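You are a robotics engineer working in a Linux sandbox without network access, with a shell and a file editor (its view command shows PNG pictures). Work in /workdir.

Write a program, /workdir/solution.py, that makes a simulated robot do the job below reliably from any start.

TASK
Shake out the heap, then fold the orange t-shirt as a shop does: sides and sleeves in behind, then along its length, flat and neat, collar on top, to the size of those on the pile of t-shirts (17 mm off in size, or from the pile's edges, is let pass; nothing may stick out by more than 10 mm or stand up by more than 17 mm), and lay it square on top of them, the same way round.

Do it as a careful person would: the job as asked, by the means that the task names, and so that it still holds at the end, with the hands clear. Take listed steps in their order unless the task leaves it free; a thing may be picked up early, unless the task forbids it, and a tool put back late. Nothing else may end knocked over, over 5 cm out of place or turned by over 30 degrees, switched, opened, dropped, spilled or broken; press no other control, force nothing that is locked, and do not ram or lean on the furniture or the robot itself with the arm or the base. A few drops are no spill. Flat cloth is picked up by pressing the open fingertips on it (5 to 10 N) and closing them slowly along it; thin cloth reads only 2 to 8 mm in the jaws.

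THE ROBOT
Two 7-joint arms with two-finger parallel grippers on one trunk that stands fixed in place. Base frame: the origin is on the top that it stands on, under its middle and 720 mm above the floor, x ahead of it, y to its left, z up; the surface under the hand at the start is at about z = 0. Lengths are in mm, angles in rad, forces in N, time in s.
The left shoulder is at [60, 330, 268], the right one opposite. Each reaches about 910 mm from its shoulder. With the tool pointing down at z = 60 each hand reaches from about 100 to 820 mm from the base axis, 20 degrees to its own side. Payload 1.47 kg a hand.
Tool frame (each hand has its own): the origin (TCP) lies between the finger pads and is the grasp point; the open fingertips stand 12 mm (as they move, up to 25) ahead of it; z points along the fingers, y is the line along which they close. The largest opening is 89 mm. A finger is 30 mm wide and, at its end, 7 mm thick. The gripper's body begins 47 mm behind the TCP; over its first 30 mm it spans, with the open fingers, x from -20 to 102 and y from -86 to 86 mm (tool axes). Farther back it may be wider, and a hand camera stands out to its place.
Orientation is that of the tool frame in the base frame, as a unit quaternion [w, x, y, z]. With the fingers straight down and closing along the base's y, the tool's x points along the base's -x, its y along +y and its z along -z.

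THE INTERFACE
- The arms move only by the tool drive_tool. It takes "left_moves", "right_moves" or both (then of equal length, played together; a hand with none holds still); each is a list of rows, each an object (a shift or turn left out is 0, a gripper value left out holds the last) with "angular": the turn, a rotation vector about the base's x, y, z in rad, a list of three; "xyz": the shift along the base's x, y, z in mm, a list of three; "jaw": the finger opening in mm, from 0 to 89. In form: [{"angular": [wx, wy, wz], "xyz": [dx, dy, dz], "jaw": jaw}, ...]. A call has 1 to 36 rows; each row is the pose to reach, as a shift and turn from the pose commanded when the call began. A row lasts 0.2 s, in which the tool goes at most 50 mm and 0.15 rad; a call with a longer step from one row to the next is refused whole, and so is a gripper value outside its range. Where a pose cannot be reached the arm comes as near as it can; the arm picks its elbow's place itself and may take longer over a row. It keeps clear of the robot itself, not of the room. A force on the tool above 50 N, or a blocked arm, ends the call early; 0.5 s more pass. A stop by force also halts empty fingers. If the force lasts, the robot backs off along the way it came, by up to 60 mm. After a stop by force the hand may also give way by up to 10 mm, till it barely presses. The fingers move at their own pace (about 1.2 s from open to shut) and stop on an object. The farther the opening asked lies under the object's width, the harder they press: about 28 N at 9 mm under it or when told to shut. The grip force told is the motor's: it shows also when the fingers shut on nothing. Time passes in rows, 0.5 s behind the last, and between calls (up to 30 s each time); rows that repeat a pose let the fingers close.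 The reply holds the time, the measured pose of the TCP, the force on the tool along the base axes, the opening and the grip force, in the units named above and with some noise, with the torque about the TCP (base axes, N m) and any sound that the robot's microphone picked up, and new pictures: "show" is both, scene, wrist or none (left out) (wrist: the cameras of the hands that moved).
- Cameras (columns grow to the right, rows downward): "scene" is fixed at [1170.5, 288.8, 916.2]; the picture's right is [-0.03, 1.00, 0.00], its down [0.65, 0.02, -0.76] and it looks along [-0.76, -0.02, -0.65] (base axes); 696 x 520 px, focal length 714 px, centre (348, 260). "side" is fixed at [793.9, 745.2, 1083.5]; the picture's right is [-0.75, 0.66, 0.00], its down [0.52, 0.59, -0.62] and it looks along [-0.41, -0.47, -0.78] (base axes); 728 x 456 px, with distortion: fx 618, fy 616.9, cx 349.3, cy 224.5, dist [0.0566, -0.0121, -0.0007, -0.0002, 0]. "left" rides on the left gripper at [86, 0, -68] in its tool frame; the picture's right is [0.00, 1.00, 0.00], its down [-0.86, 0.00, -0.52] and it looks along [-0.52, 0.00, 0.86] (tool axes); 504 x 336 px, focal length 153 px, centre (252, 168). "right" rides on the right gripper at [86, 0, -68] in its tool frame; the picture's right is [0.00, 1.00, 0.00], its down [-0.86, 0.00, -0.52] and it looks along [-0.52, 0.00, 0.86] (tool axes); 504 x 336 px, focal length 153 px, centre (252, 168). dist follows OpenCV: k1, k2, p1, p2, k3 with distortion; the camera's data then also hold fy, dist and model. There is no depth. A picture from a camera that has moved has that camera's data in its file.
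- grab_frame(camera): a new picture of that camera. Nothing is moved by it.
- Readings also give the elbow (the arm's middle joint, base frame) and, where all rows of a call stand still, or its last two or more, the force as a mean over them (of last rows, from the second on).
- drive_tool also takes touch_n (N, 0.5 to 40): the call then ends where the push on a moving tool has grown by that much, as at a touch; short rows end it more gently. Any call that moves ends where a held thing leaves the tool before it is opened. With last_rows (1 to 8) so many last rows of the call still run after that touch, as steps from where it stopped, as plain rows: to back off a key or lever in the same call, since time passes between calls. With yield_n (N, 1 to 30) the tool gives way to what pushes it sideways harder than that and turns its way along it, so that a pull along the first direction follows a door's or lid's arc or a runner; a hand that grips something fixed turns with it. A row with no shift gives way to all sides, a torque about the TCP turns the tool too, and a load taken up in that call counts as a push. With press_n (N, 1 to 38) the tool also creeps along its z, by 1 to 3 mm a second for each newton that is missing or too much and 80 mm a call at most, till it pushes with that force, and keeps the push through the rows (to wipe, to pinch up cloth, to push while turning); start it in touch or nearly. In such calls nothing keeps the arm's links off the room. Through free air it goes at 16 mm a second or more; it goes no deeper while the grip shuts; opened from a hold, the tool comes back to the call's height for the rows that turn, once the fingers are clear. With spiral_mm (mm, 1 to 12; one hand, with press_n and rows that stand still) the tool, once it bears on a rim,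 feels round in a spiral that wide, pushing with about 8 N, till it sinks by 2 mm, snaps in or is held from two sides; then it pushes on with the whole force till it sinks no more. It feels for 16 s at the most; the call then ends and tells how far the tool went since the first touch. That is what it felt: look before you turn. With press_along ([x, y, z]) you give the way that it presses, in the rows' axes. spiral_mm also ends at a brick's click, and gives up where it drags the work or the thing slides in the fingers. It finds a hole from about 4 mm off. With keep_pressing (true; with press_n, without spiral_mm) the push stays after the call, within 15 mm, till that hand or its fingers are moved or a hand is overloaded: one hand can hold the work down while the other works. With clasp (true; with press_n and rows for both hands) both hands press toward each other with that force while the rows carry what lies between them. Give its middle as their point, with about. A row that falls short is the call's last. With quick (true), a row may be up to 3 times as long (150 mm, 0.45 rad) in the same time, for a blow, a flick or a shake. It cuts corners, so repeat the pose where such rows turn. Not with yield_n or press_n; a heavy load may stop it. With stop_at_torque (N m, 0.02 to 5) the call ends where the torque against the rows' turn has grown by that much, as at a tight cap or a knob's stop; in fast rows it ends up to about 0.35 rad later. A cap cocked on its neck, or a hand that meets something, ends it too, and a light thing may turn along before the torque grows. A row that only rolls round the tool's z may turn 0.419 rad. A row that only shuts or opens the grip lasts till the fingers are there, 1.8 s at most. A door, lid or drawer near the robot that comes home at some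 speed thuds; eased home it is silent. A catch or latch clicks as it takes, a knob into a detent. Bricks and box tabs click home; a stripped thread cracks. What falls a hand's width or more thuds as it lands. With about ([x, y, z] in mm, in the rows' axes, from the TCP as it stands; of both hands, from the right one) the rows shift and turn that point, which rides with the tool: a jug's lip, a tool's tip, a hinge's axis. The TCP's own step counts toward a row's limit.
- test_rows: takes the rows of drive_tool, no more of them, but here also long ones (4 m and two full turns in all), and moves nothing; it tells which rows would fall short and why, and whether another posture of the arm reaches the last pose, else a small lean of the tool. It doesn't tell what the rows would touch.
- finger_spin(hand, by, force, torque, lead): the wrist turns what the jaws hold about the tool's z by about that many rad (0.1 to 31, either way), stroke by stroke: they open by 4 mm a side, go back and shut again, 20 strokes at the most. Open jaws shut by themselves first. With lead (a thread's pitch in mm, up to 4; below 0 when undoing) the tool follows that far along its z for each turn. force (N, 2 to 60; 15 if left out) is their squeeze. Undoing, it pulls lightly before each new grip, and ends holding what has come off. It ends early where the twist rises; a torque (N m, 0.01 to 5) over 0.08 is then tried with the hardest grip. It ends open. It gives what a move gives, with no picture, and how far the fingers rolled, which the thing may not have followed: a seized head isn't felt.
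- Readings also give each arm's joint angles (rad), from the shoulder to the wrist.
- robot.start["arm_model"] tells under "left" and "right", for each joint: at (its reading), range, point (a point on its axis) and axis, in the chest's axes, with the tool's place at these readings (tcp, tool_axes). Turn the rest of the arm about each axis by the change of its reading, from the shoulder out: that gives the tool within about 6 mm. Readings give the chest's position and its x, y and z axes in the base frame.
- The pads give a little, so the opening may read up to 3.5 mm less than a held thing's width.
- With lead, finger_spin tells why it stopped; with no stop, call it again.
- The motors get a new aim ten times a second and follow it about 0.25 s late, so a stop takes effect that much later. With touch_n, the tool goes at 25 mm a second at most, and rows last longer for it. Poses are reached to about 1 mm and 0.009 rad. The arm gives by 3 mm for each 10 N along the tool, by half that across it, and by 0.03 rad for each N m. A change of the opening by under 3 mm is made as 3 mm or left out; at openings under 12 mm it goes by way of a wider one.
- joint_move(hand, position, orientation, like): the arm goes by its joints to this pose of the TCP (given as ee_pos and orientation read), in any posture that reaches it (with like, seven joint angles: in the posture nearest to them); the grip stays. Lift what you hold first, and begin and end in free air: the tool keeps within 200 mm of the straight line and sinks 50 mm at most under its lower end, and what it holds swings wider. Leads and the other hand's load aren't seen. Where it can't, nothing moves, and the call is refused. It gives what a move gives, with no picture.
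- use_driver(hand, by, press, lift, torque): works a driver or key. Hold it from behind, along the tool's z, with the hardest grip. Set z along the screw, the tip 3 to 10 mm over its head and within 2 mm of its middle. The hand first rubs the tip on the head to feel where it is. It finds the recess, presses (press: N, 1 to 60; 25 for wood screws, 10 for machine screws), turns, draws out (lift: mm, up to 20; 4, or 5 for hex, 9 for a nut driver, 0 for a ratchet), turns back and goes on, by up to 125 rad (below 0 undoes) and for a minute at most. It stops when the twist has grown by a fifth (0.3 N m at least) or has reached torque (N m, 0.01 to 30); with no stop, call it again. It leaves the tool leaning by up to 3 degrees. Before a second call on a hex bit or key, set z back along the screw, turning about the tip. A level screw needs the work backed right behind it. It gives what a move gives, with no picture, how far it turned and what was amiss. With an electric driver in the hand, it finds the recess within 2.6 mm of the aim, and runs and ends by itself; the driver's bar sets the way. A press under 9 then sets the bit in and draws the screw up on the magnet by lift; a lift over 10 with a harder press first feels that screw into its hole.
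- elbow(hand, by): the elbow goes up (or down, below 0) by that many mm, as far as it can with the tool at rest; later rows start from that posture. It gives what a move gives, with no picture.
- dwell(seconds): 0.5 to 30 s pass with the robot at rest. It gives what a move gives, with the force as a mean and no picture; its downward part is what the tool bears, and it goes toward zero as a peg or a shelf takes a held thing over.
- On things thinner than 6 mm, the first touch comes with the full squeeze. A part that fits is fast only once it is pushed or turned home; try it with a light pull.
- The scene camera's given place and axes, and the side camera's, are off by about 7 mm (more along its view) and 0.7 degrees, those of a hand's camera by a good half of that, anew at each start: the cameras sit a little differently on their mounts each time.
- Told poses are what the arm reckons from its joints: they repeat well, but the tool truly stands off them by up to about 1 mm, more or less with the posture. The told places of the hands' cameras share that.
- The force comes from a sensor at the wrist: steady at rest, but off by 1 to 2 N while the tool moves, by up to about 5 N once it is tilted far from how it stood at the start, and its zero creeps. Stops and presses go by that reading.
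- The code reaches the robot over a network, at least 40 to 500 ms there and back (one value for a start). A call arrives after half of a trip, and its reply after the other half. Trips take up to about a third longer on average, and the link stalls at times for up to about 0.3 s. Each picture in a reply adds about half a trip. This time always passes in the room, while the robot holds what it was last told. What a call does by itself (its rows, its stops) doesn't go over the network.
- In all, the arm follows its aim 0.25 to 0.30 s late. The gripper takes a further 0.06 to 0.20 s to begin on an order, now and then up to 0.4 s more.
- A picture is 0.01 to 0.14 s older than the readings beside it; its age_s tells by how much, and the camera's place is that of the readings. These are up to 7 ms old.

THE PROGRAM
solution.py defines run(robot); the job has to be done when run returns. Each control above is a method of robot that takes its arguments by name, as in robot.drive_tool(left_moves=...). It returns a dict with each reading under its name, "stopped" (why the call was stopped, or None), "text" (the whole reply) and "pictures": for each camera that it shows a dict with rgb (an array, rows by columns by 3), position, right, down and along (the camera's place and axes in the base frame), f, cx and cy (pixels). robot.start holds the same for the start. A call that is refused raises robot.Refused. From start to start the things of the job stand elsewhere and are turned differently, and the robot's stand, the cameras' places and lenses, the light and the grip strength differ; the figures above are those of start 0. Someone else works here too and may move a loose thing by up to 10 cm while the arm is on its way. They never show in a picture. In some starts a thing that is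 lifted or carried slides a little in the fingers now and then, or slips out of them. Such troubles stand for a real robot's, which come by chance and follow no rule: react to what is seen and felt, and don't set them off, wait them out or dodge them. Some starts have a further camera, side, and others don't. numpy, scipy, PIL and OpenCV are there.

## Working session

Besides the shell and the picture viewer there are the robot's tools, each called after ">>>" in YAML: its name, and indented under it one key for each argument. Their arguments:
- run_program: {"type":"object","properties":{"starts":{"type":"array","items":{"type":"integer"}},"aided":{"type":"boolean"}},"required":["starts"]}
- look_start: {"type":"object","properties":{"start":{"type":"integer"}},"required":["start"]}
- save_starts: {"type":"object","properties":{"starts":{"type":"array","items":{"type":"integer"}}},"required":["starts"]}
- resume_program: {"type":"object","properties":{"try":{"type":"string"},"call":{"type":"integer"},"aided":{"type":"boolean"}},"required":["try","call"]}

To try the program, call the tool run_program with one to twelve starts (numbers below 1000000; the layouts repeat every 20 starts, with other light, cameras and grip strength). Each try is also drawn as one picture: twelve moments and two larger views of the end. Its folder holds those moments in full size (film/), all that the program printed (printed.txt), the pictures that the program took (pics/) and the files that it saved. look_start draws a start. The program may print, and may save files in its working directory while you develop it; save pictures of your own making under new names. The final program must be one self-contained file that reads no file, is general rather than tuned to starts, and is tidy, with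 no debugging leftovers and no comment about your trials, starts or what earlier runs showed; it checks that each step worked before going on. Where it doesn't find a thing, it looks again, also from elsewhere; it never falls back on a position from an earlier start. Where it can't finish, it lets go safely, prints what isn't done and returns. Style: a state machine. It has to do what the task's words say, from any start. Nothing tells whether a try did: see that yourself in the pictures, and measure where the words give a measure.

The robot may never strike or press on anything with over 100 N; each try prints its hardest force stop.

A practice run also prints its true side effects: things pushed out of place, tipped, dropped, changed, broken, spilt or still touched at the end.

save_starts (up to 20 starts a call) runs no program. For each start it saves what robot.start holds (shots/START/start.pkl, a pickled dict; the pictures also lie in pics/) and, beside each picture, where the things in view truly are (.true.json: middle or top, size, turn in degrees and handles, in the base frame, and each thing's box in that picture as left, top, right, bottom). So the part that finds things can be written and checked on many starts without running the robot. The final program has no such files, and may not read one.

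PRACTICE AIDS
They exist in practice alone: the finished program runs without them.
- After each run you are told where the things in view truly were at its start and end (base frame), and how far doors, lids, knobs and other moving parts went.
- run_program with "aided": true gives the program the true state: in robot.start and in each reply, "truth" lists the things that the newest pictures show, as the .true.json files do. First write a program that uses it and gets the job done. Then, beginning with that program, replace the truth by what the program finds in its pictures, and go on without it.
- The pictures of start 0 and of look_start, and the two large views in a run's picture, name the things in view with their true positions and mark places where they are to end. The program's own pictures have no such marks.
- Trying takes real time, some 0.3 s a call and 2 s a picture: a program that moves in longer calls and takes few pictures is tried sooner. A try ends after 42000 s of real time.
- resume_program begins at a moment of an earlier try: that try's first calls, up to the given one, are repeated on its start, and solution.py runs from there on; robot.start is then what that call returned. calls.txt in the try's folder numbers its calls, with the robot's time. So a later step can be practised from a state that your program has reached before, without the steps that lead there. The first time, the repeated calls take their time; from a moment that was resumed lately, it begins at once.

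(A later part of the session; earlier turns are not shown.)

View /workdir/view/a.jpg

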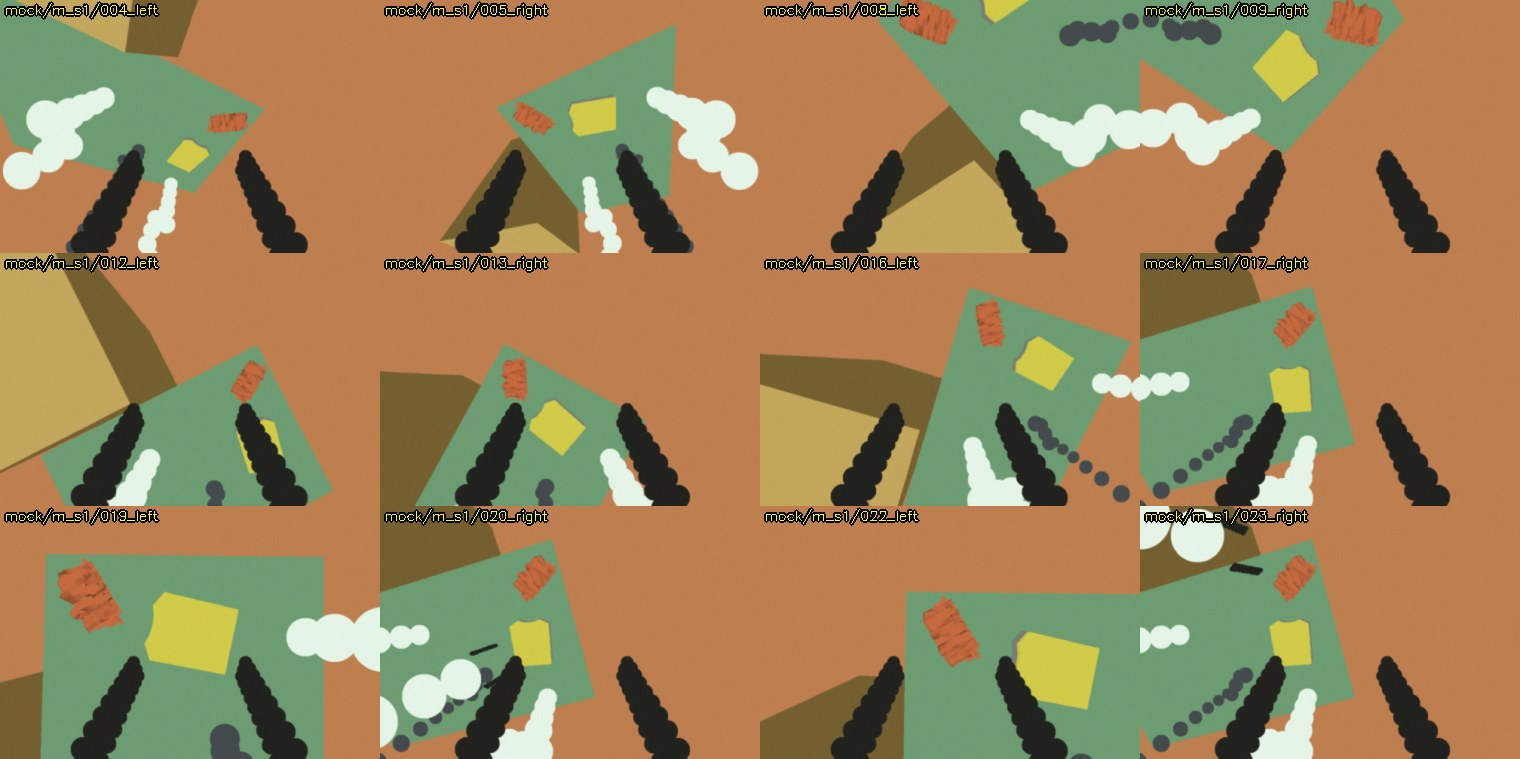

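```bash
cd /workdir; ls -la . src dev runs; wc -l src/* dev/*.py
```

```text
.:
total 56
drwxr-xr-x 11 agent agent 4096 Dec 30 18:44 .
drwxr-xr-x 22 root  root  4096 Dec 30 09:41 ..
drwxr-xr-x  2 agent agent 4096 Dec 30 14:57 __pycache__
drwxr-xr-x  2 agent agent 4096 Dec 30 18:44 dev
drwxr-xr-x  5 agent agent 4096 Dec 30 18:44 mock
drwxr-xr-x  2 agent agent 4096 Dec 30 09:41 pics
drwxr-xr-x 26 agent agent 4096 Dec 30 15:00 runs
drwxr-xr-x 22 agent agent 4096 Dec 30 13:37 shots
-rw-r--r--  1 agent agent 8843 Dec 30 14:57 solution.py
drwxr-xr-x  2 agent agent 4096 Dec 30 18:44 src
drwxr-xr-x  3 agent agent 4096 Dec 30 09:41 start0
drwxr-xr-x  2 agent agent 4096 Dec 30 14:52 view

dev:
total 132
drwxr-xr-x  2 agent agent  4096 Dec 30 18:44 .
drwxr-xr-x 11 agent agent  4096 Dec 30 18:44 ..
-rw-r--r--  1 agent agent  2336 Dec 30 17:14 caps.py
-rw-r--r--  1 agent agent   118 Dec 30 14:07 e0.py
-rw-r--r--  1 agent agent   525 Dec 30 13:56 e1.py
-rw-r--r--  1 agent agent  3789 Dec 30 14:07 e2.py
-rw-r--r--  1 agent agent  3124 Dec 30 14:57 e3.py
-rw-r--r--  1 agent agent   308 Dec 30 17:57 env.py
-rw-r--r--  1 agent agent  1077 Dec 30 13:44 geo.py
-rw-r--r--  1 agent agent 32840 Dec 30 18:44 heap_heap.npy
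-rw-r--r--  1 agent agent   809 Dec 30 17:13 kin.py
-rw-r--r--  1 agent agent  5401 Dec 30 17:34 layouts.json
-rw-r--r--  1 agent agent  1964 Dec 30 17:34 layouts.py
-rw-r--r--  1 agent agent  4573 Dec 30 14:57 lib0.py
-rw-r--r--  1 agent agent  1146 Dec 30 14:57 logwrap.py
-rw-r--r--  1 agent agent 17617 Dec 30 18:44 mock.py
-rw-r--r--  1 agent agent   907 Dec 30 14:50 mont.py
-rw-r--r--  1 agent agent  1443 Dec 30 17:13 showlog.py
-rw-r--r--  1 agent agent  3480 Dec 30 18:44 study.py

runs:
total 104
drwxr-xr-x 26 agent agent 4096 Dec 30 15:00 .
drwxr-xr-x 11 agent agent 4096 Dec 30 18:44 ..
drwxr-xr-x  4 agent agent 4096 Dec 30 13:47 002_start2
drwxr-xr-x  4 agent agent 4096 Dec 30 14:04 003_start2
drwxr-xr-x  4 agent agent 4096 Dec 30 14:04 003_start7
drwxr-xr-x  4 agent agent 4096 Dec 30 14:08 004_start2
drwxr-xr-x  4 agent agent 4096 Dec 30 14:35 005_start1
drwxr-xr-x  4 agent agent 4096 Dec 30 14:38 005_start10
drwxr-xr-x  4 agent agent 4096 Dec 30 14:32 005_start11
drwxr-xr-x  4 agent agent 4096 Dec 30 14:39 005_start12
drwxr-xr-x  4 agent agent 4096 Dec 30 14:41 005_start2
drwxr-xr-x  4 agent agent 4096 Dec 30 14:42 005_start22
drwxr-xr-x  4 agent agent 4096 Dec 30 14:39 005_start27
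drwxr-xr-x  4 agent agent 4096 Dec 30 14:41 005_start5
drwxr-xr-x  4 agent agent 4096 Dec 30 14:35 005_start6
drwxr-xr-x  4 agent agent 4096 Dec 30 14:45 005_start7
drwxr-xr-x  4 agent agent 4096 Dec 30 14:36 005_start8
drwxr-xr-x  4 agent agent 4096 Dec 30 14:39 005_start9
drwxr-xr-x  4 agent agent 4096 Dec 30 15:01 006_start0
drwxr-xr-x  4 agent agent 4096 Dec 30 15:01 006_start1
drwxr-xr-x  4 agent agent 4096 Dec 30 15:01 006_start13
drwxr-xr-x  4 agent agent 4096 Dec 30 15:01 006_start14
drwxr-xr-x  4 agent agent 4096 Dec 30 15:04 006_start2
drwxr-xr-x  4 agent agent 4096 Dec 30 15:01 006_start3
drwxr-xr-x  4 agent agent 4096 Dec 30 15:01 006_start4
drwxr-xr-x  4 agent agent 4096 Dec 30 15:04 006_start7

src:
total 60
drwxr-xr-x  2 agent agent  4096 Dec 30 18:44 .
drwxr-xr-x 11 agent agent  4096 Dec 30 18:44 ..
-rw-r--r--  1 agent agent  2444 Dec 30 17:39 a_head.py
-rw-r--r--  1 agent agent  7538 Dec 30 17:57 b_arm.py
-rw-r--r--  1 agent agent 11281 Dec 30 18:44 c_plan.py
-rw-r--r--  1 agent agent 15978 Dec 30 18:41 d_see.py
-rw-r--r--  1 agent agent  8482 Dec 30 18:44 e_move.py
   92 src/a_head.py
  134 src/b_arm.py
  227 src/c_plan.py
  307 src/d_see.py
  169 src/e_move.py
   39 dev/caps.py
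    2 dev/e0.py
   13 dev/e1.py
   74 dev/e2.py
   49 dev/e3.py
    5 dev/env.py
   22 dev/geo.py
   15 dev/kin.py
   28 dev/layouts.py
   94 dev/lib0.py
   24 dev/logwrap.py
  223 dev/mock.py
   15 dev/mont.py
   24 dev/showlog.py
   48 dev/study.py
 1604 total
```

```bash
cd /workdir; cat src/a_head.py src/b_arm.py
```

```text
"""Shakes out the orange t-shirt, folds it as a shop does and lays it on the pile.

Lengths are in mm, angles in rad, forces in N, all in the robot's base frame.
"""
import itertools
from dataclasses import dataclass, field

import cv2
import numpy as np
from scipy import ndimage
from scipy.optimize import least_squares, minimize
from scipy.spatial.transform import Rotation

HANDS = ("left", "right")
UP = np.array([0.0, 0.0, 1.0])


class Setback(Exception):
    """A step did not work out; the state machine looks again and carries on from what it sees."""


# ---------------------------------------------------------------- plane geometry

def unit(v):
    v = np.asarray(v, float)
    return v / np.maximum(np.linalg.norm(v, axis=-1, keepdims=True), 1e-9)


def heading(v):
    v = np.asarray(v, float)
    return np.arctan2(v[..., 1], v[..., 0])


def direction(angle):
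    return np.stack([np.cos(angle), np.sin(angle)], -1)


def left_of(v):
    v = np.asarray(v, float)
    return np.stack([-v[..., 1], v[..., 0]], -1)


def wrap(angle, period=2 * np.pi):
    return (angle + period / 2) % period - period / 2


def length(v):
    return np.linalg.norm(v, axis=-1)


def at_height(xy, z):
    xy = np.asarray(xy, float)[..., :2]
    return np.concatenate([xy, np.broadcast_to(z, xy.shape[:-1])[..., None]], -1)


@dataclass
class Frame:
    """A place on the table with a forward direction; local points are (ahead, to the left)."""
    origin: np.ndarray
    angle: float

    @property
    def ahead(self):
        return direction(self.angle)

    @property
    def left(self):
        return left_of(self.ahead)

    def world(self, local):
        local = np.asarray(local, float)
        return self.origin + local[..., :1] * self.ahead + local[..., 1:2] * self.left

    def local(self, points):
        offset = np.asarray(points, float)[..., :2] - self.origin
        return np.stack([offset @ self.ahead, offset @ self.left], -1)


@dataclass
class Box(Frame):
    """A rectangle about its origin, up to a height."""
    size: np.ndarray = None
    top: float = 0.0

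    def distance(self, points):
        """Signed distance in the plane from the outline, below 0 inside."""
        over = np.abs(self.local(points)) - self.size / 2
        return length(np.maximum(over, 0)) + np.minimum(over.max(-1), 0)

    def corners(self):
        return self.world(np.array([[1, 1], [1, -1], [-1, -1], [-1, 1]]) * self.size / 2)


# ---------------------------------------------------------------- the arms' shape and reach

# (link, from, to, radius) with all joints at zero; from the shoulder, y toward the robot's middle
LINK_CAPSULES = [
    (0, (0, 0, -225), (0, 0, -110), 48), (1, (0, 0, -60), (0, 0, -60), 50), (1, (0, -12, 0), (0, 30, 0), 50),
    (2, (0, 76, 0), (0, 70, 95), 43), (2, (0, 30, 130), (0, 0, 190), 44),
    (3, (10, 0, 245), (52, 0, 293), 45),
    (4, (52, -62, 293), (-15, -55, 365), 40), (4, (-25, -15, 410), (-25, 0, 460), 42),
    (5, (-25, -20, 500), (-25, -58, 545), 38), (5, (-25, -68, 590), (-25, -66, 635), 38),
    (6, (-25, 0, 635), (-60, 0, 630), 44), (6, (-101, 0, 622), (-101, 0, 735), 45)]
# (centre in the tool frame, radius), with the fingers half open
HAND_BALLS = [((0, 22, -85), 42), ((0, -22, -85), 42), ((-26, 0, -92), 28), ((48, 0, -100), 26), ((81, 0, -76), 26),
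              ((0, 46, -45), 24), ((0, -46, -45), 24), ((0, 16, 6), 17), ((0, -16, 6), 17)]
POST_BALLS = ([((0, 0, 15), 46)] + [((x, 0, 60), 38) for x in (18, -30, -85)]
              + [((-48, 0, z), 26) for z in range(100, 900, 40)])
JOINT_MM = 200.0     # what a radian of room at a joint's limit counts as, in mm of clearance


def rotation_vectors(matrices):
    return Rotation.from_matrix(matrices.reshape(-1, 3, 3)).as_rotvec().reshape(matrices.shape[:-1])


def rotation_matrices(vectors):
    return Rotation.from_rotvec(vectors.reshape(-1, 3)).as_matrix().reshape(vectors.shape + (3,))


def ball_gap(centres, radii, others, other_radii):
    """The smallest gap between two sets of balls; leading axes are broadcast."""
    squares = ((centres ** 2).sum(-1)[..., :, None] + (others ** 2).sum(-1)[..., None, :]
               - 2 * centres @ np.swapaxes(others, -1, -2))
    return (np.sqrt(np.maximum(squares, 0)) - radii[:, None] - other_radii).min((-1, -2))


class Arm:
    """Kinematics of one arm for many postures at once."""

    def __init__(self, start, hand):
        model, chest = start["arm_model"][hand], np.array(start["chest position"], float)
        axes = np.array(start["chest axes"], float)
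        self.limits = np.array(model["range"], float)
        self._set(np.array(model["point"]) @ axes + chest, np.array(model["axis"]) @ axes,
                  np.array(model["tcp"]) @ axes + chest, (np.array(model["tool_axes"]) @ axes).T)
        turns, shifts = self._links(-np.array([model["at"]], float))
        self._set(*(part[0] for part in self._geometry(turns, shifts)))
        self.shoulder = self.points[0]
        inward = np.array([1, -np.sign(self.shoulder[1]), 1])
        balls = []
        for link, a, b, radius in LINK_CAPSULES:
            count = int(np.ceil(length(np.subtract(b, a)) / (1.3 * radius))) + 1
            balls += [(link, self.shoulder + p * inward, radius) for p in np.linspace(a, b, count)]
        balls += [(7, self.tcp + self.tool @ centre, radius) for centre, radius in HAND_BALLS]
        self.ball_link, self.ball_centre, self.radii = (np.array(part) for part in zip(*balls))
        self.is_finger = np.arange(len(balls)) >= len(balls) - 2

    def _set(self, points, axes, tcp, tool):
        self.points, self.axes, self.tcp = points, unit(axes), tcp
        self.tool = Rotation.from_matrix(tool).as_matrix()
        self.cross = np.cross(np.eye(3)[None], self.axes[:, None])

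    def _links(self, q):
        turns, shifts = np.empty((len(q), 8, 3, 3)), np.zeros((len(q), 8, 3))
        turns[:, 0] = np.eye(3)
        own = (np.eye(3) + np.sin(q)[..., None, None] * self.cross
               + (1 - np.cos(q))[..., None, None] * (self.cross @ self.cross))
        for i in range(7):
            turns[:, i + 1] = turns[:, i] @ own[:, i]
            shifts[:, i + 1] = shifts[:, i] + (turns[:, i] - turns[:, i + 1]) @ self.points[i]
        return turns, shifts

    def _geometry(self, turns, shifts):
        points = np.einsum("nkij,kj->nki", turns[:, :7], self.points) + shifts[:, :7]
        axes = np.einsum("nkij,kj->nki", turns[:, :7], self.axes)
        return points, axes, turns[:, 7] @ self.tcp + shifts[:, 7], turns[:, 7] @ self.tool

    def pose(self, q):
        return self._geometry(*self._links(q))[2:]

    def balls(self, q):
        turns, shifts = self._links(q.reshape(-1, 7))
        centres = np.einsum("nkij,kj->nki", turns[:, self.ball_link], self.ball_centre) + shifts[:, self.ball_link]
        return centres.reshape(q.shape[:-1] + centres.shape[1:])

    def step(self, q, position, turn, rounds=2):
        """The postures that the controller reaches from q, and by how many mm they miss."""
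        for i in range(rounds + 1):
            points, axes, tcp, tool = self._geometry(*self._links(q))
            miss = turn @ np.swapaxes(tool, 1, 2)
            error = np.concatenate([(position - tcp) / 1000, np.stack(
                [miss[:, 2, 1] - miss[:, 1, 2], miss[:, 0, 2] - miss[:, 2, 0], miss[:, 1, 0] - miss[:, 0, 1]], 1) / 2], 1)
            if i == rounds:
                return q, 1000 * length(error[:, :3]) + 150 * length(error[:, 3:])
            jacobian = np.concatenate([np.cross(axes, tcp[:, None] - points) / 1000, axes], 2)
            gram = np.swapaxes(jacobian, 1, 2) @ jacobian + 1e-4 * np.eye(6)
            change = (jacobian @ np.linalg.solve(gram, error[..., None]))[..., 0]
            q = q + change * np.minimum(1, 0.6 / np.maximum(np.abs(change).max(1, keepdims=True), 1e-9))

    def posture(self, position, turn):
        """Elbow-up postures with the arm in one upright plane, and by how many mm they miss."""
        upper, fore, hand = np.diff([self.points[1], self.points[3], self.points[5], self.tcp], axis=0)[:, ::2]
        wrist = position - turn[:, :, 2] * hand[1] - self.shoulder
        azimuth = heading(wrist)
        lean = np.arctan2((turn[:, :2, 2] * direction(azimuth)).sum(1), -turn[:, 2, 2])
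        out, up = length(wrist[:, :2]) + hand[0] * np.cos(lean), wrist[:, 2] + hand[0] * np.sin(lean)
        a, b = length(upper), length(fore)
        bend = np.arccos(np.clip((out ** 2 + up ** 2 - a * a - b * b) / (2 * a * b), -0.95, 0.99))
        q = np.zeros((len(position), 7))
        q[:, 0] = azimuth * self.axes[0, 2]
        q[:, 1] = np.arctan2(out, up) - np.arctan2(b * np.sin(bend), a + b * np.cos(bend)) - np.arctan2(*upper)
        q[:, 3] = bend + np.arctan2(*upper) - np.arctan2(*fore)
        q[:, 5] = np.pi - lean - q[:, 1] - q[:, 3]
        roll = np.swapaxes(self.pose(q)[1], 1, 2) @ turn
        q[:, 6] = heading(roll[:, :2, 0]) * (self.axes[6] @ self.tool[:, 2])
        return self.step(q, position, turn, 4)

    def follow(self, positions, turns, q=None):
        """The postures along paths (paths by steps by ...), and each path's worst miss."""
        q, worst = self.posture(positions[:, 0], turns[:, 0]) if q is None else (np.tile(q, (len(positions), 1)), 0)
        postures = []
        for i in range(positions.shape[1]):
            q, miss = self.step(q, positions[:, i], turns[:, i])
            worst = np.maximum(worst, miss)
            postures.append(q)
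        return np.stack(postures, 1), worst

    def joint_room(self, q):
        """Room to the joints' limits and to the stretched elbow, in mm of clearance."""
        room = np.minimum(q - self.limits[:, 0], self.limits[:, 1] - q).min(-1)
        return JOINT_MM * np.minimum(room, q[..., 3] - 0.6)

    def self_gap(self, balls):
        near, far = self.ball_link <= 2, self.ball_link >= 6
        return ball_gap(balls[..., near, :], self.radii[near], balls[..., far, :], self.radii[far])
```

```bash
cd /workdir; cat src/c_plan.py
```

```text
# ---------------------------------------------------------------- planning of hand paths
# A track is an array of key poses, each [x, y, z of the fingertips, heading of the closing line,
# lean of the fingers along that line and across it, 1 where the hand is in the air and may lean any way].

TIP = 25.0               # from the TCP to the half-shut fingertips
FINGER_WIDTH = 30.0
FURNITURE_TOP = 320.0    # the arms stay above this wherever the floor is not seen beside the table
SAFE = 0.0               # margins are in mm beyond the clearance that is asked for
AMPLE = 25.0


def other_hand(hand):
    return HANDS[1 - HANDS.index(hand)]


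def worth(margin):
    """Clearance is worth having up to a point, and lacking it costs dearly."""
    return np.where(margin < SAFE, 3 * margin - 20, 0.6 * np.minimum(margin, AMPLE))


def key(xy, z, closing, lean=0.0, pitch=0.0, free=0.0):
    xy = np.asarray(xy, float)
    return np.stack(np.broadcast_arrays(xy[..., 0], xy[..., 1], z, closing, lean, pitch, free), -1).astype(float)


def track(*keys):
    return np.stack(np.broadcast_arrays(*keys), -2)


def raised(keys, by):
    return keys + by * np.eye(7)[2]


def subdivide(keys, counts):
    parts = [keys[..., i, None, :] + (keys[..., i + 1, None, :] - keys[..., i, None, :])
             * (np.arange(1, n + 1) / n)[:, None] for i, n in enumerate(counts)]
    return np.concatenate([keys[..., :1, :]] + parts, -2)


def steps_between(keys, mm, rad):
    change = np.diff(keys, axis=-2)
    need = np.maximum(length(change[..., :3]) / mm, length(change[..., 3:6]) / rad)
    return np.maximum(np.ceil(need.max(tuple(range(need.ndim - 1))) - 1e-6), 1).astype(int)


def tool_poses(arm, keys):
    """TCP positions and orientations for key poses, leaning as far as the arm's reach asks for."""
    offset = keys[..., :2] - arm.shoulder[:2]
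    radial, closing = unit(offset), direction(keys[..., 3])
    leans = np.linspace(-0.7, 1.2, 39)
    out = length(offset)[..., None] - 272 * np.sin(leans) - 76 * np.cos(leans)
    up = keys[..., 2:3] + 272 * np.cos(leans) - 76 * np.sin(leans) - arm.shoulder[2]
    span = np.hypot(out, up)
    strain = np.maximum(np.maximum(span - 615, 165 - span), np.maximum(110 - out, 0))
    weight = np.exp(-(strain + 25 * np.abs(leans) - (strain + 25 * np.abs(leans)).min(-1, keepdims=True)))
    need = (weight * leans).sum(-1) / weight.sum(-1)
    across = left_of(closing)
    share = (radial * across).sum(-1)
    pitch = np.clip(need * share / np.maximum(share ** 2, 0.3), -0.5, 0.5)
    free = keys[..., 6:7]
    lean = (keys[..., 4:5] * closing + keys[..., 5:6] * across
            + (1 - free) * pitch[..., None] * across + free * need[..., None] * radial)
    upright = np.stack([at_height(across, 0), at_height(closing, 0), np.broadcast_to(-UP, keys[..., :3].shape)], -1)
    turns = rotation_matrices(at_height(-left_of(lean), 0)) @ upright
    corner_drop = np.abs(turns[..., 2, 0]) * FINGER_WIDTH / 2
    return keys[..., :3] - TIP * turns[..., 2] + corner_drop[..., None] * UP, turns


def turned(keys, by):
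    """The same fingertip path and lean with the hand turned about the upright."""
    keys = keys.copy()
    keys[..., 3] += by
    keys[..., 4:6] = keys[..., 4:6] * np.cos(by) - left_of(keys[..., 4:6]) * np.sin(by)
    return keys


def leaning_apart(tracks):
    """Hands that work close together point at each other a little, which keeps the wrists apart."""
    tracks = [t.copy() for t in tracks]
    for own, other in itertools.permutations(tracks, 2):
        toward = other[..., :2] - own[..., :2]
        lean = np.clip((200 - length(toward)) / 300, 0, 0.25)
        own[..., 5] += lean * (unit(toward) * left_of(direction(own[..., 3]))).sum(-1)
    return tracks


@dataclass
class Plan:
    """For each track: which hand follows it, by how much that hand is turned, and its postures;
    starts holds the postures in which both arms begin."""
    margin: float
    score: float
    hands: tuple
    turns: tuple
    starts: dict
    postures: tuple

    def keys(self, tracks):
        return {hand: turned(t, turn) for hand, turn, t in zip(self.hands, self.turns, leaning_apart(tracks))}


class Planner:
    """Rates paths by their clearance from the room, the pile and the robot itself."""

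    def __init__(self, start):
        self.arms = {hand: Arm(start, hand) for hand in HANDS}
        self.post = np.array([c for c, _ in POST_BALLS], float), np.array([r for _, r in POST_BALLS], float)
        self.room = None
        self.pile = None
        self.rests = {hand: self._rest_postures(hand) for hand in HANDS}

    def clearance(self, hand, q):
        """The margin of each posture, and the arm's balls."""
        arm = self.arms[hand]
        balls = arm.balls(q)
        moving = arm.ball_link >= 2
        centres, radii, finger = balls[..., moving, :], arm.radii[moving], arm.is_finger[moving]
        bottom = centres[..., 2] - radii
        gaps = [arm.joint_room(q) - 6, arm.self_gap(balls) - 15, ball_gap(centres, radii, *self.post) - 12,
                np.where(finger, np.inf, bottom - 8).min(-1)]
        if self.room is not None:
            beside = self.room.furniture_distance(centres) - radii - 10
            gaps.append(np.maximum(beside, bottom - FURNITURE_TOP).min(-1))
        if self.pile is not None:
            gap = np.maximum(self.pile.distance(centres) - radii, bottom - self.pile.top)
            gaps.append(np.where(finger, 4 * gap + 20, gap - 8).min(-1))
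        return np.min(gaps, 0), balls

    def between_arms(self, balls):
        return ball_gap(balls["left"], self.arms["left"].radii, balls["right"], self.arms["right"].radii) - 10

    def rate(self, hand, keys, counts, q=None):
        """Margins, postures and balls for a batch of tracks that one hand is to follow."""
        arm = self.arms[hand]
        positions, turns = tool_poses(arm, subdivide(keys, counts))
        postures, miss = arm.follow(positions, turns, q)
        margins, balls = self.clearance(hand, postures)
        return np.minimum(margins.min(1), np.where(miss > 3, -miss, np.inf)), postures, balls

    def plans(self, tracks, skews=(0.0,), halves=(0.0, np.pi), orders=None, coarse=False):
        """The best plan for each of a batch of jobs; tracks holds one or two arrays (jobs by keys by 7).

        The hands may swap tracks, face either way and close askew by any of skews.
        """
        tracks, jobs = leaning_apart(tracks), len(tracks[0])
        counts = steps_between(np.array(tracks), *((130, 0.6) if coarse else (60, 0.3)))
        turns = np.array([skew + half for skew in skews for half in halves])
        options = [[] for _ in range(jobs)]
        for hands in orders or itertools.permutations(HANDS, len(tracks)):
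            rated = [self.rate(hand, np.concatenate([turned(t, turn) for turn in turns]), counts)
                     for hand, t in zip(hands, tracks)]
            for choice in itertools.product(range(len(turns)), repeat=len(tracks)):
                for job in range(jobs):
                    parts = [[part[c * jobs + job] for part in r] for c, r in zip(choice, rated)]
                    cost = sum(12 * abs(wrap(turns[c], np.pi)) + 0.5 * abs(p[1][0, 6]) for c, p in zip(choice, parts))
                    options[job].append((min(p[0] for p in parts), cost, hands, turns[list(choice)], parts))
        return [self._best_option(found) for found in options]

    def _best_option(self, options):
        best = None
        for margin, cost, hands, turns, parts in sorted(options, key=lambda o: o[1] - worth(o[0])):
            if best is not None and worth(margin) - cost <= best.score:
                break
            balls, starts = ({hand: part[i] for hand, part in zip(hands, parts)} for i in (2, 1))
            starts = {hand: postures[0] for hand, postures in starts.items()}
            if len(hands) == 2:
                gap = self.between_arms(balls).min()
            else:
                idle = other_hand(hands[0])
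                gaps = self.between_arms({**balls, idle: self.arms[idle].balls(self.rests[idle])[:, None]}).min(1)
                rest = np.argmax(np.minimum(gaps, 2 * AMPLE))
                gap, starts[idle] = gaps[rest], self.rests[idle][rest]
            margin = min(margin, gap)
            if best is None or worth(margin) - cost > best.score:
                best = Plan(margin, worth(margin) - cost, hands, tuple(turns), starts, tuple(part[1] for part in parts))
        return best

    def best_plan(self, jobs, costs=0.0, **freedom):
        """The best of several jobs, each a list of tracks: its number and its plan."""
        plans = self.plans([np.array(role) for role in zip(*jobs)], **freedom)
        best = int(np.argmax([plan.score for plan in plans] - np.asarray(costs)))
        return best, plans[best]

    def posture(self, hand, keys):
        return self.arms[hand].posture(*tool_poses(self.arms[hand], keys))[0]

    def lookout(self, hand, radius=380, inward=0.2, z=440, turn=0.3, pitch=0.4):
        """A high pose from which the hand's camera overlooks the table."""
        shoulder = self.arms[hand].shoulder[:2]
        side = -np.sign(shoulder[1])
        return key(shoulder + radius * direction(side * inward), z, side * (inward + turn) - np.pi / 2, pitch=pitch, free=1)

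    def _rest_postures(self, hand):
        return self.posture(hand, np.array([self.lookout(hand), self.lookout(hand, 380, -0.45, 450, 0.9, 0.3),
                                            self.lookout(hand, 270, -0.1, 560, 0.3, 0.2)]))

    def route(self, now, goals):
        """Legs (hand, posture) that take the arms, one at a time, to their goals; and the route's margin."""
        known = {}

        def leg_margin(hand, start, end, other):
            name = hand, start.tobytes(), end.tobytes(), other.tobytes()
            if name not in known:
                postures = np.linspace(start, end, 14)
                margins, balls = self.clearance(hand, postures)
                heights = self.arms[hand].pose(postures)[0][:, 2]
                gaps = self.between_arms({hand: balls, other_hand(hand): self.arms[other_hand(hand)].balls(other)})
                margins = np.minimum(margins, gaps)
                known[name] = min(margins.min() - min(margins[0], 0), heights.min() - min(*heights[[0, -1]], 170) + 35)
            return known[name]

        best = -np.inf, None, None
        for detours in sorted(itertools.product(range(4), repeat=2), key=np.count_nonzero):
            for first, then in itertools.product(itertools.permutations(HANDS), repeat=2):
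                steps = [(hand, self.rests[hand][i - 1]) for hand, i in zip(first, detours) if i]
                state, legs, margin = dict(now), [], AMPLE
                for hand, end in steps + [(hand, goals[hand]) for hand in then]:
                    if np.abs(end - state[hand]).max() > 0.03:
                        margin = min(margin, leg_margin(hand, state[hand], end, state[other_hand(hand)]))
                        state[hand] = end
                        legs.append((hand, end))
                best = max(best, (worth(margin) - 4 * len(legs), margin, legs), key=lambda route: route[0])
            if best[1] > AMPLE / 2:
                break
        return best[2], best[1]
```

```bash
cd /workdir; cat src/d_see.py
```

```text
# ---------------------------------------------------------------- seeing

FLOOR_Z = -720.0
PILE_TOP = 42.0
ORANGE = 0.41            # redness half way between the table's and the shirt's


class View:
    """A picture, sorted by colour against the table's green, with its camera."""

    def __init__(self, picture):
        self.picture = {name: value for name, value in picture.items() if name != "rgb"}
        self.remount(np.zeros(6))
        rgb = cv2.GaussianBlur(np.asarray(picture["rgb"], np.float32), (0, 0), 0.6) + 4
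        red, blue = np.log(rgb[..., 0] / rgb[..., 1]), np.log(rgb[..., 2] / rgb[..., 1])
        green = (red < -0.12) & (blue < 0) & (blue > -0.5) & (rgb[..., 1] > 50)
        cast = (np.median(red[green]), np.median(blue[green])) if green.sum() > 1500 else (-0.26, -0.23)
        red, blue, lit = red - cast[0], blue - cast[1], rgb.max(-1) > 42
        self.greenness = rgb[..., 1] - rgb[..., 0]
        self.brightness = rgb.mean(-1)
        self.redness = np.where(lit, red + 0.5 * blue, 0.2).astype(np.float32)
        self.table = lit & (red < 0.13) & (np.abs(blue) < 0.2) & (red + blue < 0.24)
        self.yellow = lit & (red > 0.15) & (blue < -0.3) & (self.redness < 0.3)
        self.pale = (rgb.max(-1) > 90) & (red > 0.12) & (blue < -0.04) & (self.redness < 0.36)
        self.grey = lit & (red > 0.14) & (blue > 0.06) & (self.redness < ORANGE)

    def remount(self, error):
        """Corrects the camera's told place by a shift and a turn in its own axes."""
        axes = np.array([self.picture[name] for name in ("right", "down", "along")], float)
        self.position = np.array(self.picture["position"], float) + error[:3] @ axes
        self.axes = Rotation.from_rotvec(error[3:]).as_matrix() @ axes

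    def project(self, points):
        p = self.picture
        local = (np.asarray(points, np.float32) - self.position.astype(np.float32)) @ self.axes.T.astype(np.float32)
        flat = local[..., :2] / np.maximum(local[..., 2:], 1.0)
        seen = local[..., 2] > 1.0
        if p.get("dist") is not None:
            k1, k2, p1, p2, k3 = p["dist"]
            x, y, r2 = flat[..., 0], flat[..., 1], np.minimum((flat ** 2).sum(-1), 4)
            flat = flat * (1 + r2 * (k1 + r2 * (k2 + r2 * k3)))[..., None] + np.stack(
                [2 * p1 * x * y + p2 * (r2 + 2 * x * x), p1 * (r2 + 2 * y * y) + 2 * p2 * x * y], -1)
            seen &= r2 < 1.5
        pixels = flat * [p["f"], p.get("fy") or p["f"]] + [p["cx"] - 0.5, p["cy"] - 0.5]
        return np.where(seen[..., None], np.clip(pixels, -10, 5000), -10).astype(np.float32)

    def sample(self, image, pixels, outside=0.0):
        return cv2.remap(np.asarray(image, np.float32), pixels, None, cv2.INTER_LINEAR, borderValue=outside)

    def on_table(self, pixels):
        """Where the rays of a hand camera's pixels meet the table's plane."""
        p = self.picture
        rays = at_height((pixels - [p["cx"] - 0.5, p["cy"] - 0.5]) / p["f"], 1.0) @ self.axes
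        return self.position[:2] - rays[:, :2] * self.position[2] / rays[:, 2:]


class Chart:
    """A square grid on a level plane, on which pictures are laid as seen from straight above."""

    def __init__(self, centre, reach, step):
        self.corner, self.step = np.asarray(centre, float) - reach, step
        ticks = np.arange(0, 2 * reach, step, dtype=np.float32)
        self.points = np.stack(np.meshgrid(ticks, ticks), -1) + self.corner.astype(np.float32)

    def read(self, image, points, outside=0):
        cells = np.round((np.asarray(points)[..., :2] - self.corner) / self.step).astype(int)
        inside = ((cells >= 0) & (cells < len(image))).all(-1)
        cells = np.clip(cells, 0, len(image) - 1)
        return np.where(inside, image[cells[..., 1], cells[..., 0]], outside)

    def disc(self, mm):
        return cv2.getStructuringElement(cv2.MORPH_ELLIPSE, (2 * int(mm / self.step) + 1,) * 2)

    def opened(self, mask, mm):
        return cv2.morphologyEx(mask.astype(np.uint8), cv2.MORPH_OPEN, self.disc(mm)) > 0

    def closed(self, mask, mm):
        return cv2.morphologyEx(mask.astype(np.uint8), cv2.MORPH_CLOSE, self.disc(mm)) > 0

    def blob(self, mask):
        """The largest patch of a mask with its holes filled, and its outline; None if there is none."""
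        contours, _ = cv2.findContours(mask.astype(np.uint8), cv2.RETR_EXTERNAL, cv2.CHAIN_APPROX_NONE)
        contour = max(contours, key=cv2.contourArea, default=None)
        if contour is None or cv2.contourArea(contour) * self.step ** 2 < 2000:
            return None
        filled = cv2.drawContours(np.zeros(mask.shape, np.uint8), [contour], -1, 1, -1) > 0
        return Patch(self, filled, contour[:, 0] * self.step + self.corner)


@dataclass
class Patch:
    """A thing's shape from above."""
    chart: Chart
    mask: np.ndarray
    outline: np.ndarray
    print_mask: np.ndarray = None

    @property
    def area(self):
        return self.mask.sum() * self.chart.step ** 2

    @property
    def centre(self):
        return self.chart.points[self.mask].mean(0).astype(float)

    @property
    def print_area(self):
        return self.print_mask.sum() * self.chart.step ** 2

    def covers(self, points):
        return self.chart.read(self.mask, points) > 0

    def extent(self, frame, stations, axis, sign):
        """How far the shape reaches along one of a frame's axes, at stations on the other; NaN where it is absent."""
        ticks = np.arange(-600, 600, 1.0)
        local = np.stack(np.broadcast_arrays(ticks * sign, np.asarray(stations, float)[:, None]), -1)
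        inside = self.covers(frame.world(local[..., ::-1] if axis else local))
        return np.where(inside.any(1), sign * (ticks[-1 - inside[:, ::-1].argmax(1)] + 0.5), np.nan)


def fit_line(stations, values):
    """Offset and slope of a line through most of the values."""
    stations, values = np.asarray(stations, float)[np.isfinite(values)], values[np.isfinite(values)]
    if len(values) < 3:
        raise Setback("an edge of the shirt is not to be seen")
    i, j = np.triu_indices(len(values), max(1, len(values) // 4))
    slope = np.median((values[j] - values[i]) / (stations[j] - stations[i]))
    return np.median(values - slope * stations), slope


def square_up(patch, angle):
    """The rectangle of a folded shirt, from its two long edges and its ends."""
    frame = Frame(patch.centre, angle)
    for _ in range(2):
        ahead = frame.local(patch.outline)[:, 0]
        stations = np.linspace(ahead.min() + 25, ahead.max() - 45, 20)
        (left, left_slope), (right, right_slope) = (fit_line(stations, patch.extent(frame, stations, 1, s)) for s in (1, -1))
        frame = Frame(frame.world([0, (left + right) / 2]), frame.angle + np.arctan((left_slope + right_slope) / 2))
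    across = np.linspace(-0.4, 0.4, 33) * (left - right)
    front = np.nanpercentile(patch.extent(frame, across, 0, 1), 92)
    back = np.nanmedian(patch.extent(frame, across, 0, -1))
    return Box(frame.world([(front + back) / 2, 0]), frame.angle, np.array([front - back, left - right]))


def collar_sign(patch, box):
    """Above 0 if the neck and the sloping shoulders are at the box's front end, below 0 if at its back."""
    across = np.linspace(-0.44, 0.44, 23) * box.size[1]
    ends = [sign * patch.extent(box, across, 0, sign) for sign in (1, -1)]
    neck, middle, shoulder = (np.abs(np.abs(across) / box.size[1] - share) < 0.05 for share in (0.27, 0.0, 0.44))
    front, back = (2 * np.nanmean(end[neck]) - np.nanmean(end[middle]) - np.nanmean(end[shoulder]) for end in ends)
    return front - back


def find_pile(view, near):
    """The pile as a box that points where its collars point."""
    chart = Chart(near, 260, 1.0)
    pixels = view.project(at_height(chart.points, PILE_TOP - 8))
    top = chart.blob(chart.opened(view.sample(view.yellow, pixels) > 0.5, 4))
    if top is None or not 20000 < top.area < 70000:
        return None
    _, (a, b), degrees = cv2.minAreaRect(top.outline.astype(np.float32))
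    angle = np.radians(degrees) + (np.pi / 2 if b > a else 0)
    box = square_up(top, angle)
    box = square_up(top, box.angle + (np.pi if collar_sign(top, box) < 0 else 0))
    box.top = PILE_TOP
    return box if top.area > 0.86 * box.size.prod() and 1.08 < box.size[0] / box.size[1] < 1.4 else None


def find_shirt(views, table, near, reach=480, z=3.0, step=1.5):
    """The orange shirt on the table, from the first view; the others fill in what it can't see
    and cut off what stands up and so hides the table behind it."""
    chart = Chart(near, reach, step)
    shape = chart.points.shape[:2]
    cloth, pale, known, bare = (np.zeros(shape, bool) for _ in range(4))
    for view in views:
        pixels = view.project(at_height(chart.points, z))
        own_cloth, own_pale = view.sample(view.redness, pixels) > ORANGE, view.sample(view.pale, pixels) > 0.5
        own_bare = view.sample(view.table, pixels) > 0.5
        cloth |= own_cloth & ~known
        pale |= own_pale & ~known
        known |= chart.closed(own_cloth | own_pale | own_bare, 5)
        bare |= cv2.erode(own_bare.astype(np.uint8), chart.disc(5 + z / 2)) > 0
    on_table = table.distance(chart.points) < -3
    patch = chart.blob(chart.opened(cloth & on_table & ~bare, 3))
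    if patch is not None:
        within = cv2.erode(chart.closed(patch.mask, 20).astype(np.uint8), chart.disc(4)) > 0
        patch.print_mask = chart.opened(pale & within, 1.5)
    return patch


class Room:
    """The table's outline, the furniture beside it, and the hand cameras' true places on their mounts."""

    def __init__(self, views):
        self.mounts = {hand: np.zeros(6) for hand in HANDS}
        self.edge_points = []
        self.table = self._rough_table([view for _, view in views])
        for reach in (45, 20):
            self.edge_points = []
            for hand, view in views:
                self._measure_edges(hand, view, reach)
            self._adjust()
        self.chart = Chart([200, 0], 1100, 10.0)
        self.furniture = ndimage.distance_transform_edt(~self._find_furniture([view for _, view in views]), 10.0) - 5

    def furniture_distance(self, points):
        return self.chart.read(self.furniture, points)

    def add(self, hand, view):
        view.remount(self.mounts[hand])
        self._measure_edges(hand, view, 14)
        self._adjust()

    @staticmethod
    def _rough_table(views):
        chart = Chart([0, 0], 1300, 6.0)
        green, other = (np.zeros(chart.points.shape[:2]) for _ in range(2))
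        for view in views:
            pixels = view.project(at_height(chart.points, 0))
            green += view.sample(view.table, pixels)
            other += view.sample(view.redness > ORANGE, pixels)
        top = chart.blob(chart.opened((green > 0.5) & (green > other), 20))
        if top is None:
            raise Setback("the table is not to be seen")
        edge = top.outline[chart.read(cv2.dilate(other, chart.disc(20)), top.outline) > 0.5]

        def rectangle(angle):
            local = Frame(np.zeros(2), angle).local(top.outline)
            low, high = np.percentile(local, [2, 98], 0)
            return Box(Frame(np.zeros(2), angle).world((low + high) / 2), angle, high - low)

        return max(map(rectangle, np.radians(np.arange(0, 90, 0.5))),
                   key=lambda box: np.exp(-(box.distance(edge) / 15) ** 2).sum())

    def _sides(self, spacing):
        """For each side of the table: its number, points along it, and the way out."""
        corners = self.table.corners()
        for side, (a, b) in enumerate(zip(corners, np.roll(corners, -1, 0))):
            yield side, np.linspace(a, b, int(length(b - a) / spacing) + 1), left_of(unit(b - a))

    def _measure_edges(self, hand, view, reach):
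        across = np.arange(-reach - 12, reach + 13.0)
        for side, points, outward in self._sides(20):
            points = points[2:-2][length(points[2:-2] - view.position[:2]) < 1.4 * view.position[2]]
            if len(points) == 0:
                continue
            pixels = view.project(at_height(points[:, None] + across[:, None] * outward, 0))
            profile = view.sample(view.greenness, pixels, np.nan)
            inner, outer = profile[:, :7].mean(1), profile[:, -7:].mean(1)
            clean = ((view.sample(view.table, pixels)[:, :7].min(1) > 0.9) & np.isfinite(profile).all(1)
                     & (view.sample(view.redness, pixels)[:, -7:].min(1) > ORANGE))
            share = np.clip((profile - outer[:, None]) / np.maximum(inner - outer, 1)[:, None], 0.2, 0.8)
            crossing = across[0] - 0.5 + ((share - 0.2) / 0.6).sum(1)
            if clean.sum() < 8:
                continue
            stations = length(points - points[0])
            offset, slope = fit_line(stations[clean], crossing[clean])
            straight = clean & (np.abs(crossing - offset - slope * stations) < 1.5)
            if straight.sum() >= max(8, 0.6 * clean.sum()) and abs(slope) < 0.04:
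                ends = np.flatnonzero(straight)[[0, -1]]
                found = points[ends] + (offset + slope * stations[ends, None]) * outward
                self.edge_points.append((hand, view, side, view.project(at_height(found, 0)).astype(float)))

    def _adjust(self):
        """Fits the table's sides and both mounts so that all pictures agree on the table's edges."""
        outward = self.table.angle + np.array([0, -0.5, 1, 0.5]) * np.pi
        offsets = direction(outward) @ self.table.origin + self.table.size[[0, 1, 0, 1]] / 2
        spread = np.tile([3.0] * 3 + [0.006] * 3, 2)

        def misses(x):
            found = []
            for hand, view, side, pixels in self.edge_points:
                view.remount((x[5:] * spread).reshape(2, 6)[HANDS.index(hand)])
                normal = direction(outward[side] + x[4] / 500)
                found.append((view.on_table(pixels) @ normal - offsets[side] - x[side]) / 1.2)
            found = np.concatenate(found + [[]])
            return np.concatenate([x[5:], x[:5] / 100, found / (1 + found ** 2 / 4) ** 0.25])

        guess = np.concatenate([np.zeros(5), np.concatenate([self.mounts[hand] for hand in HANDS]) / spread])
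        x = least_squares(misses, guess, max_nfev=12).x
        misses(x)
        self.mounts = dict(zip(HANDS, (x[5:] * spread).reshape(2, 6)))
        reach, angle = offsets + x[:4], self.table.angle + x[4] / 500
        middle = Frame(np.zeros(2), angle).world([(reach[0] - reach[2]) / 2, (reach[3] - reach[1]) / 2])
        self.table = Box(middle, angle, np.array([reach[0] + reach[2], reach[1] + reach[3]]))

    def _find_furniture(self, views):
        """Everything beyond those stretches of the table's edge beside which no picture shows the floor,
        and a hand's width more, since furniture overhangs its feet."""
        blocked = np.zeros(self.chart.points.shape[:2], bool)
        away = np.arange(20, 400, 20.0)
        for _, points, outward in self._sides(10):
            free = np.zeros(len(points), bool)
            floor = at_height(points[:, None] + away[:, None] * outward, FLOOR_Z)
            for view in views:
                pixels = view.project(floor)
                passing = view.position + (floor - view.position) * view.position[2] / (view.position[2] - FLOOR_Z)
                redness = view.sample(view.redness, pixels, np.nan)
                visible = (self.table.distance(passing) > 12) & np.isfinite(redness)
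                free |= (visible.sum(1) >= 4) & (((redness > ORANGE) & visible).sum(1) > 0.75 * visible.sum(1))
            free = ndimage.minimum_filter(ndimage.median_filter(free, 9, mode="nearest"), 21, mode="nearest")
            offset = self.chart.points - points[0]
            place = np.round(offset @ unit(points[-1] - points[0]) / length(points[1] - points[0])).astype(int)
            blocked |= (offset @ outward > 0) & ~free[np.clip(place, 0, len(free) - 1)] & (place >= 0) & (place < len(free))
        return blocked
```

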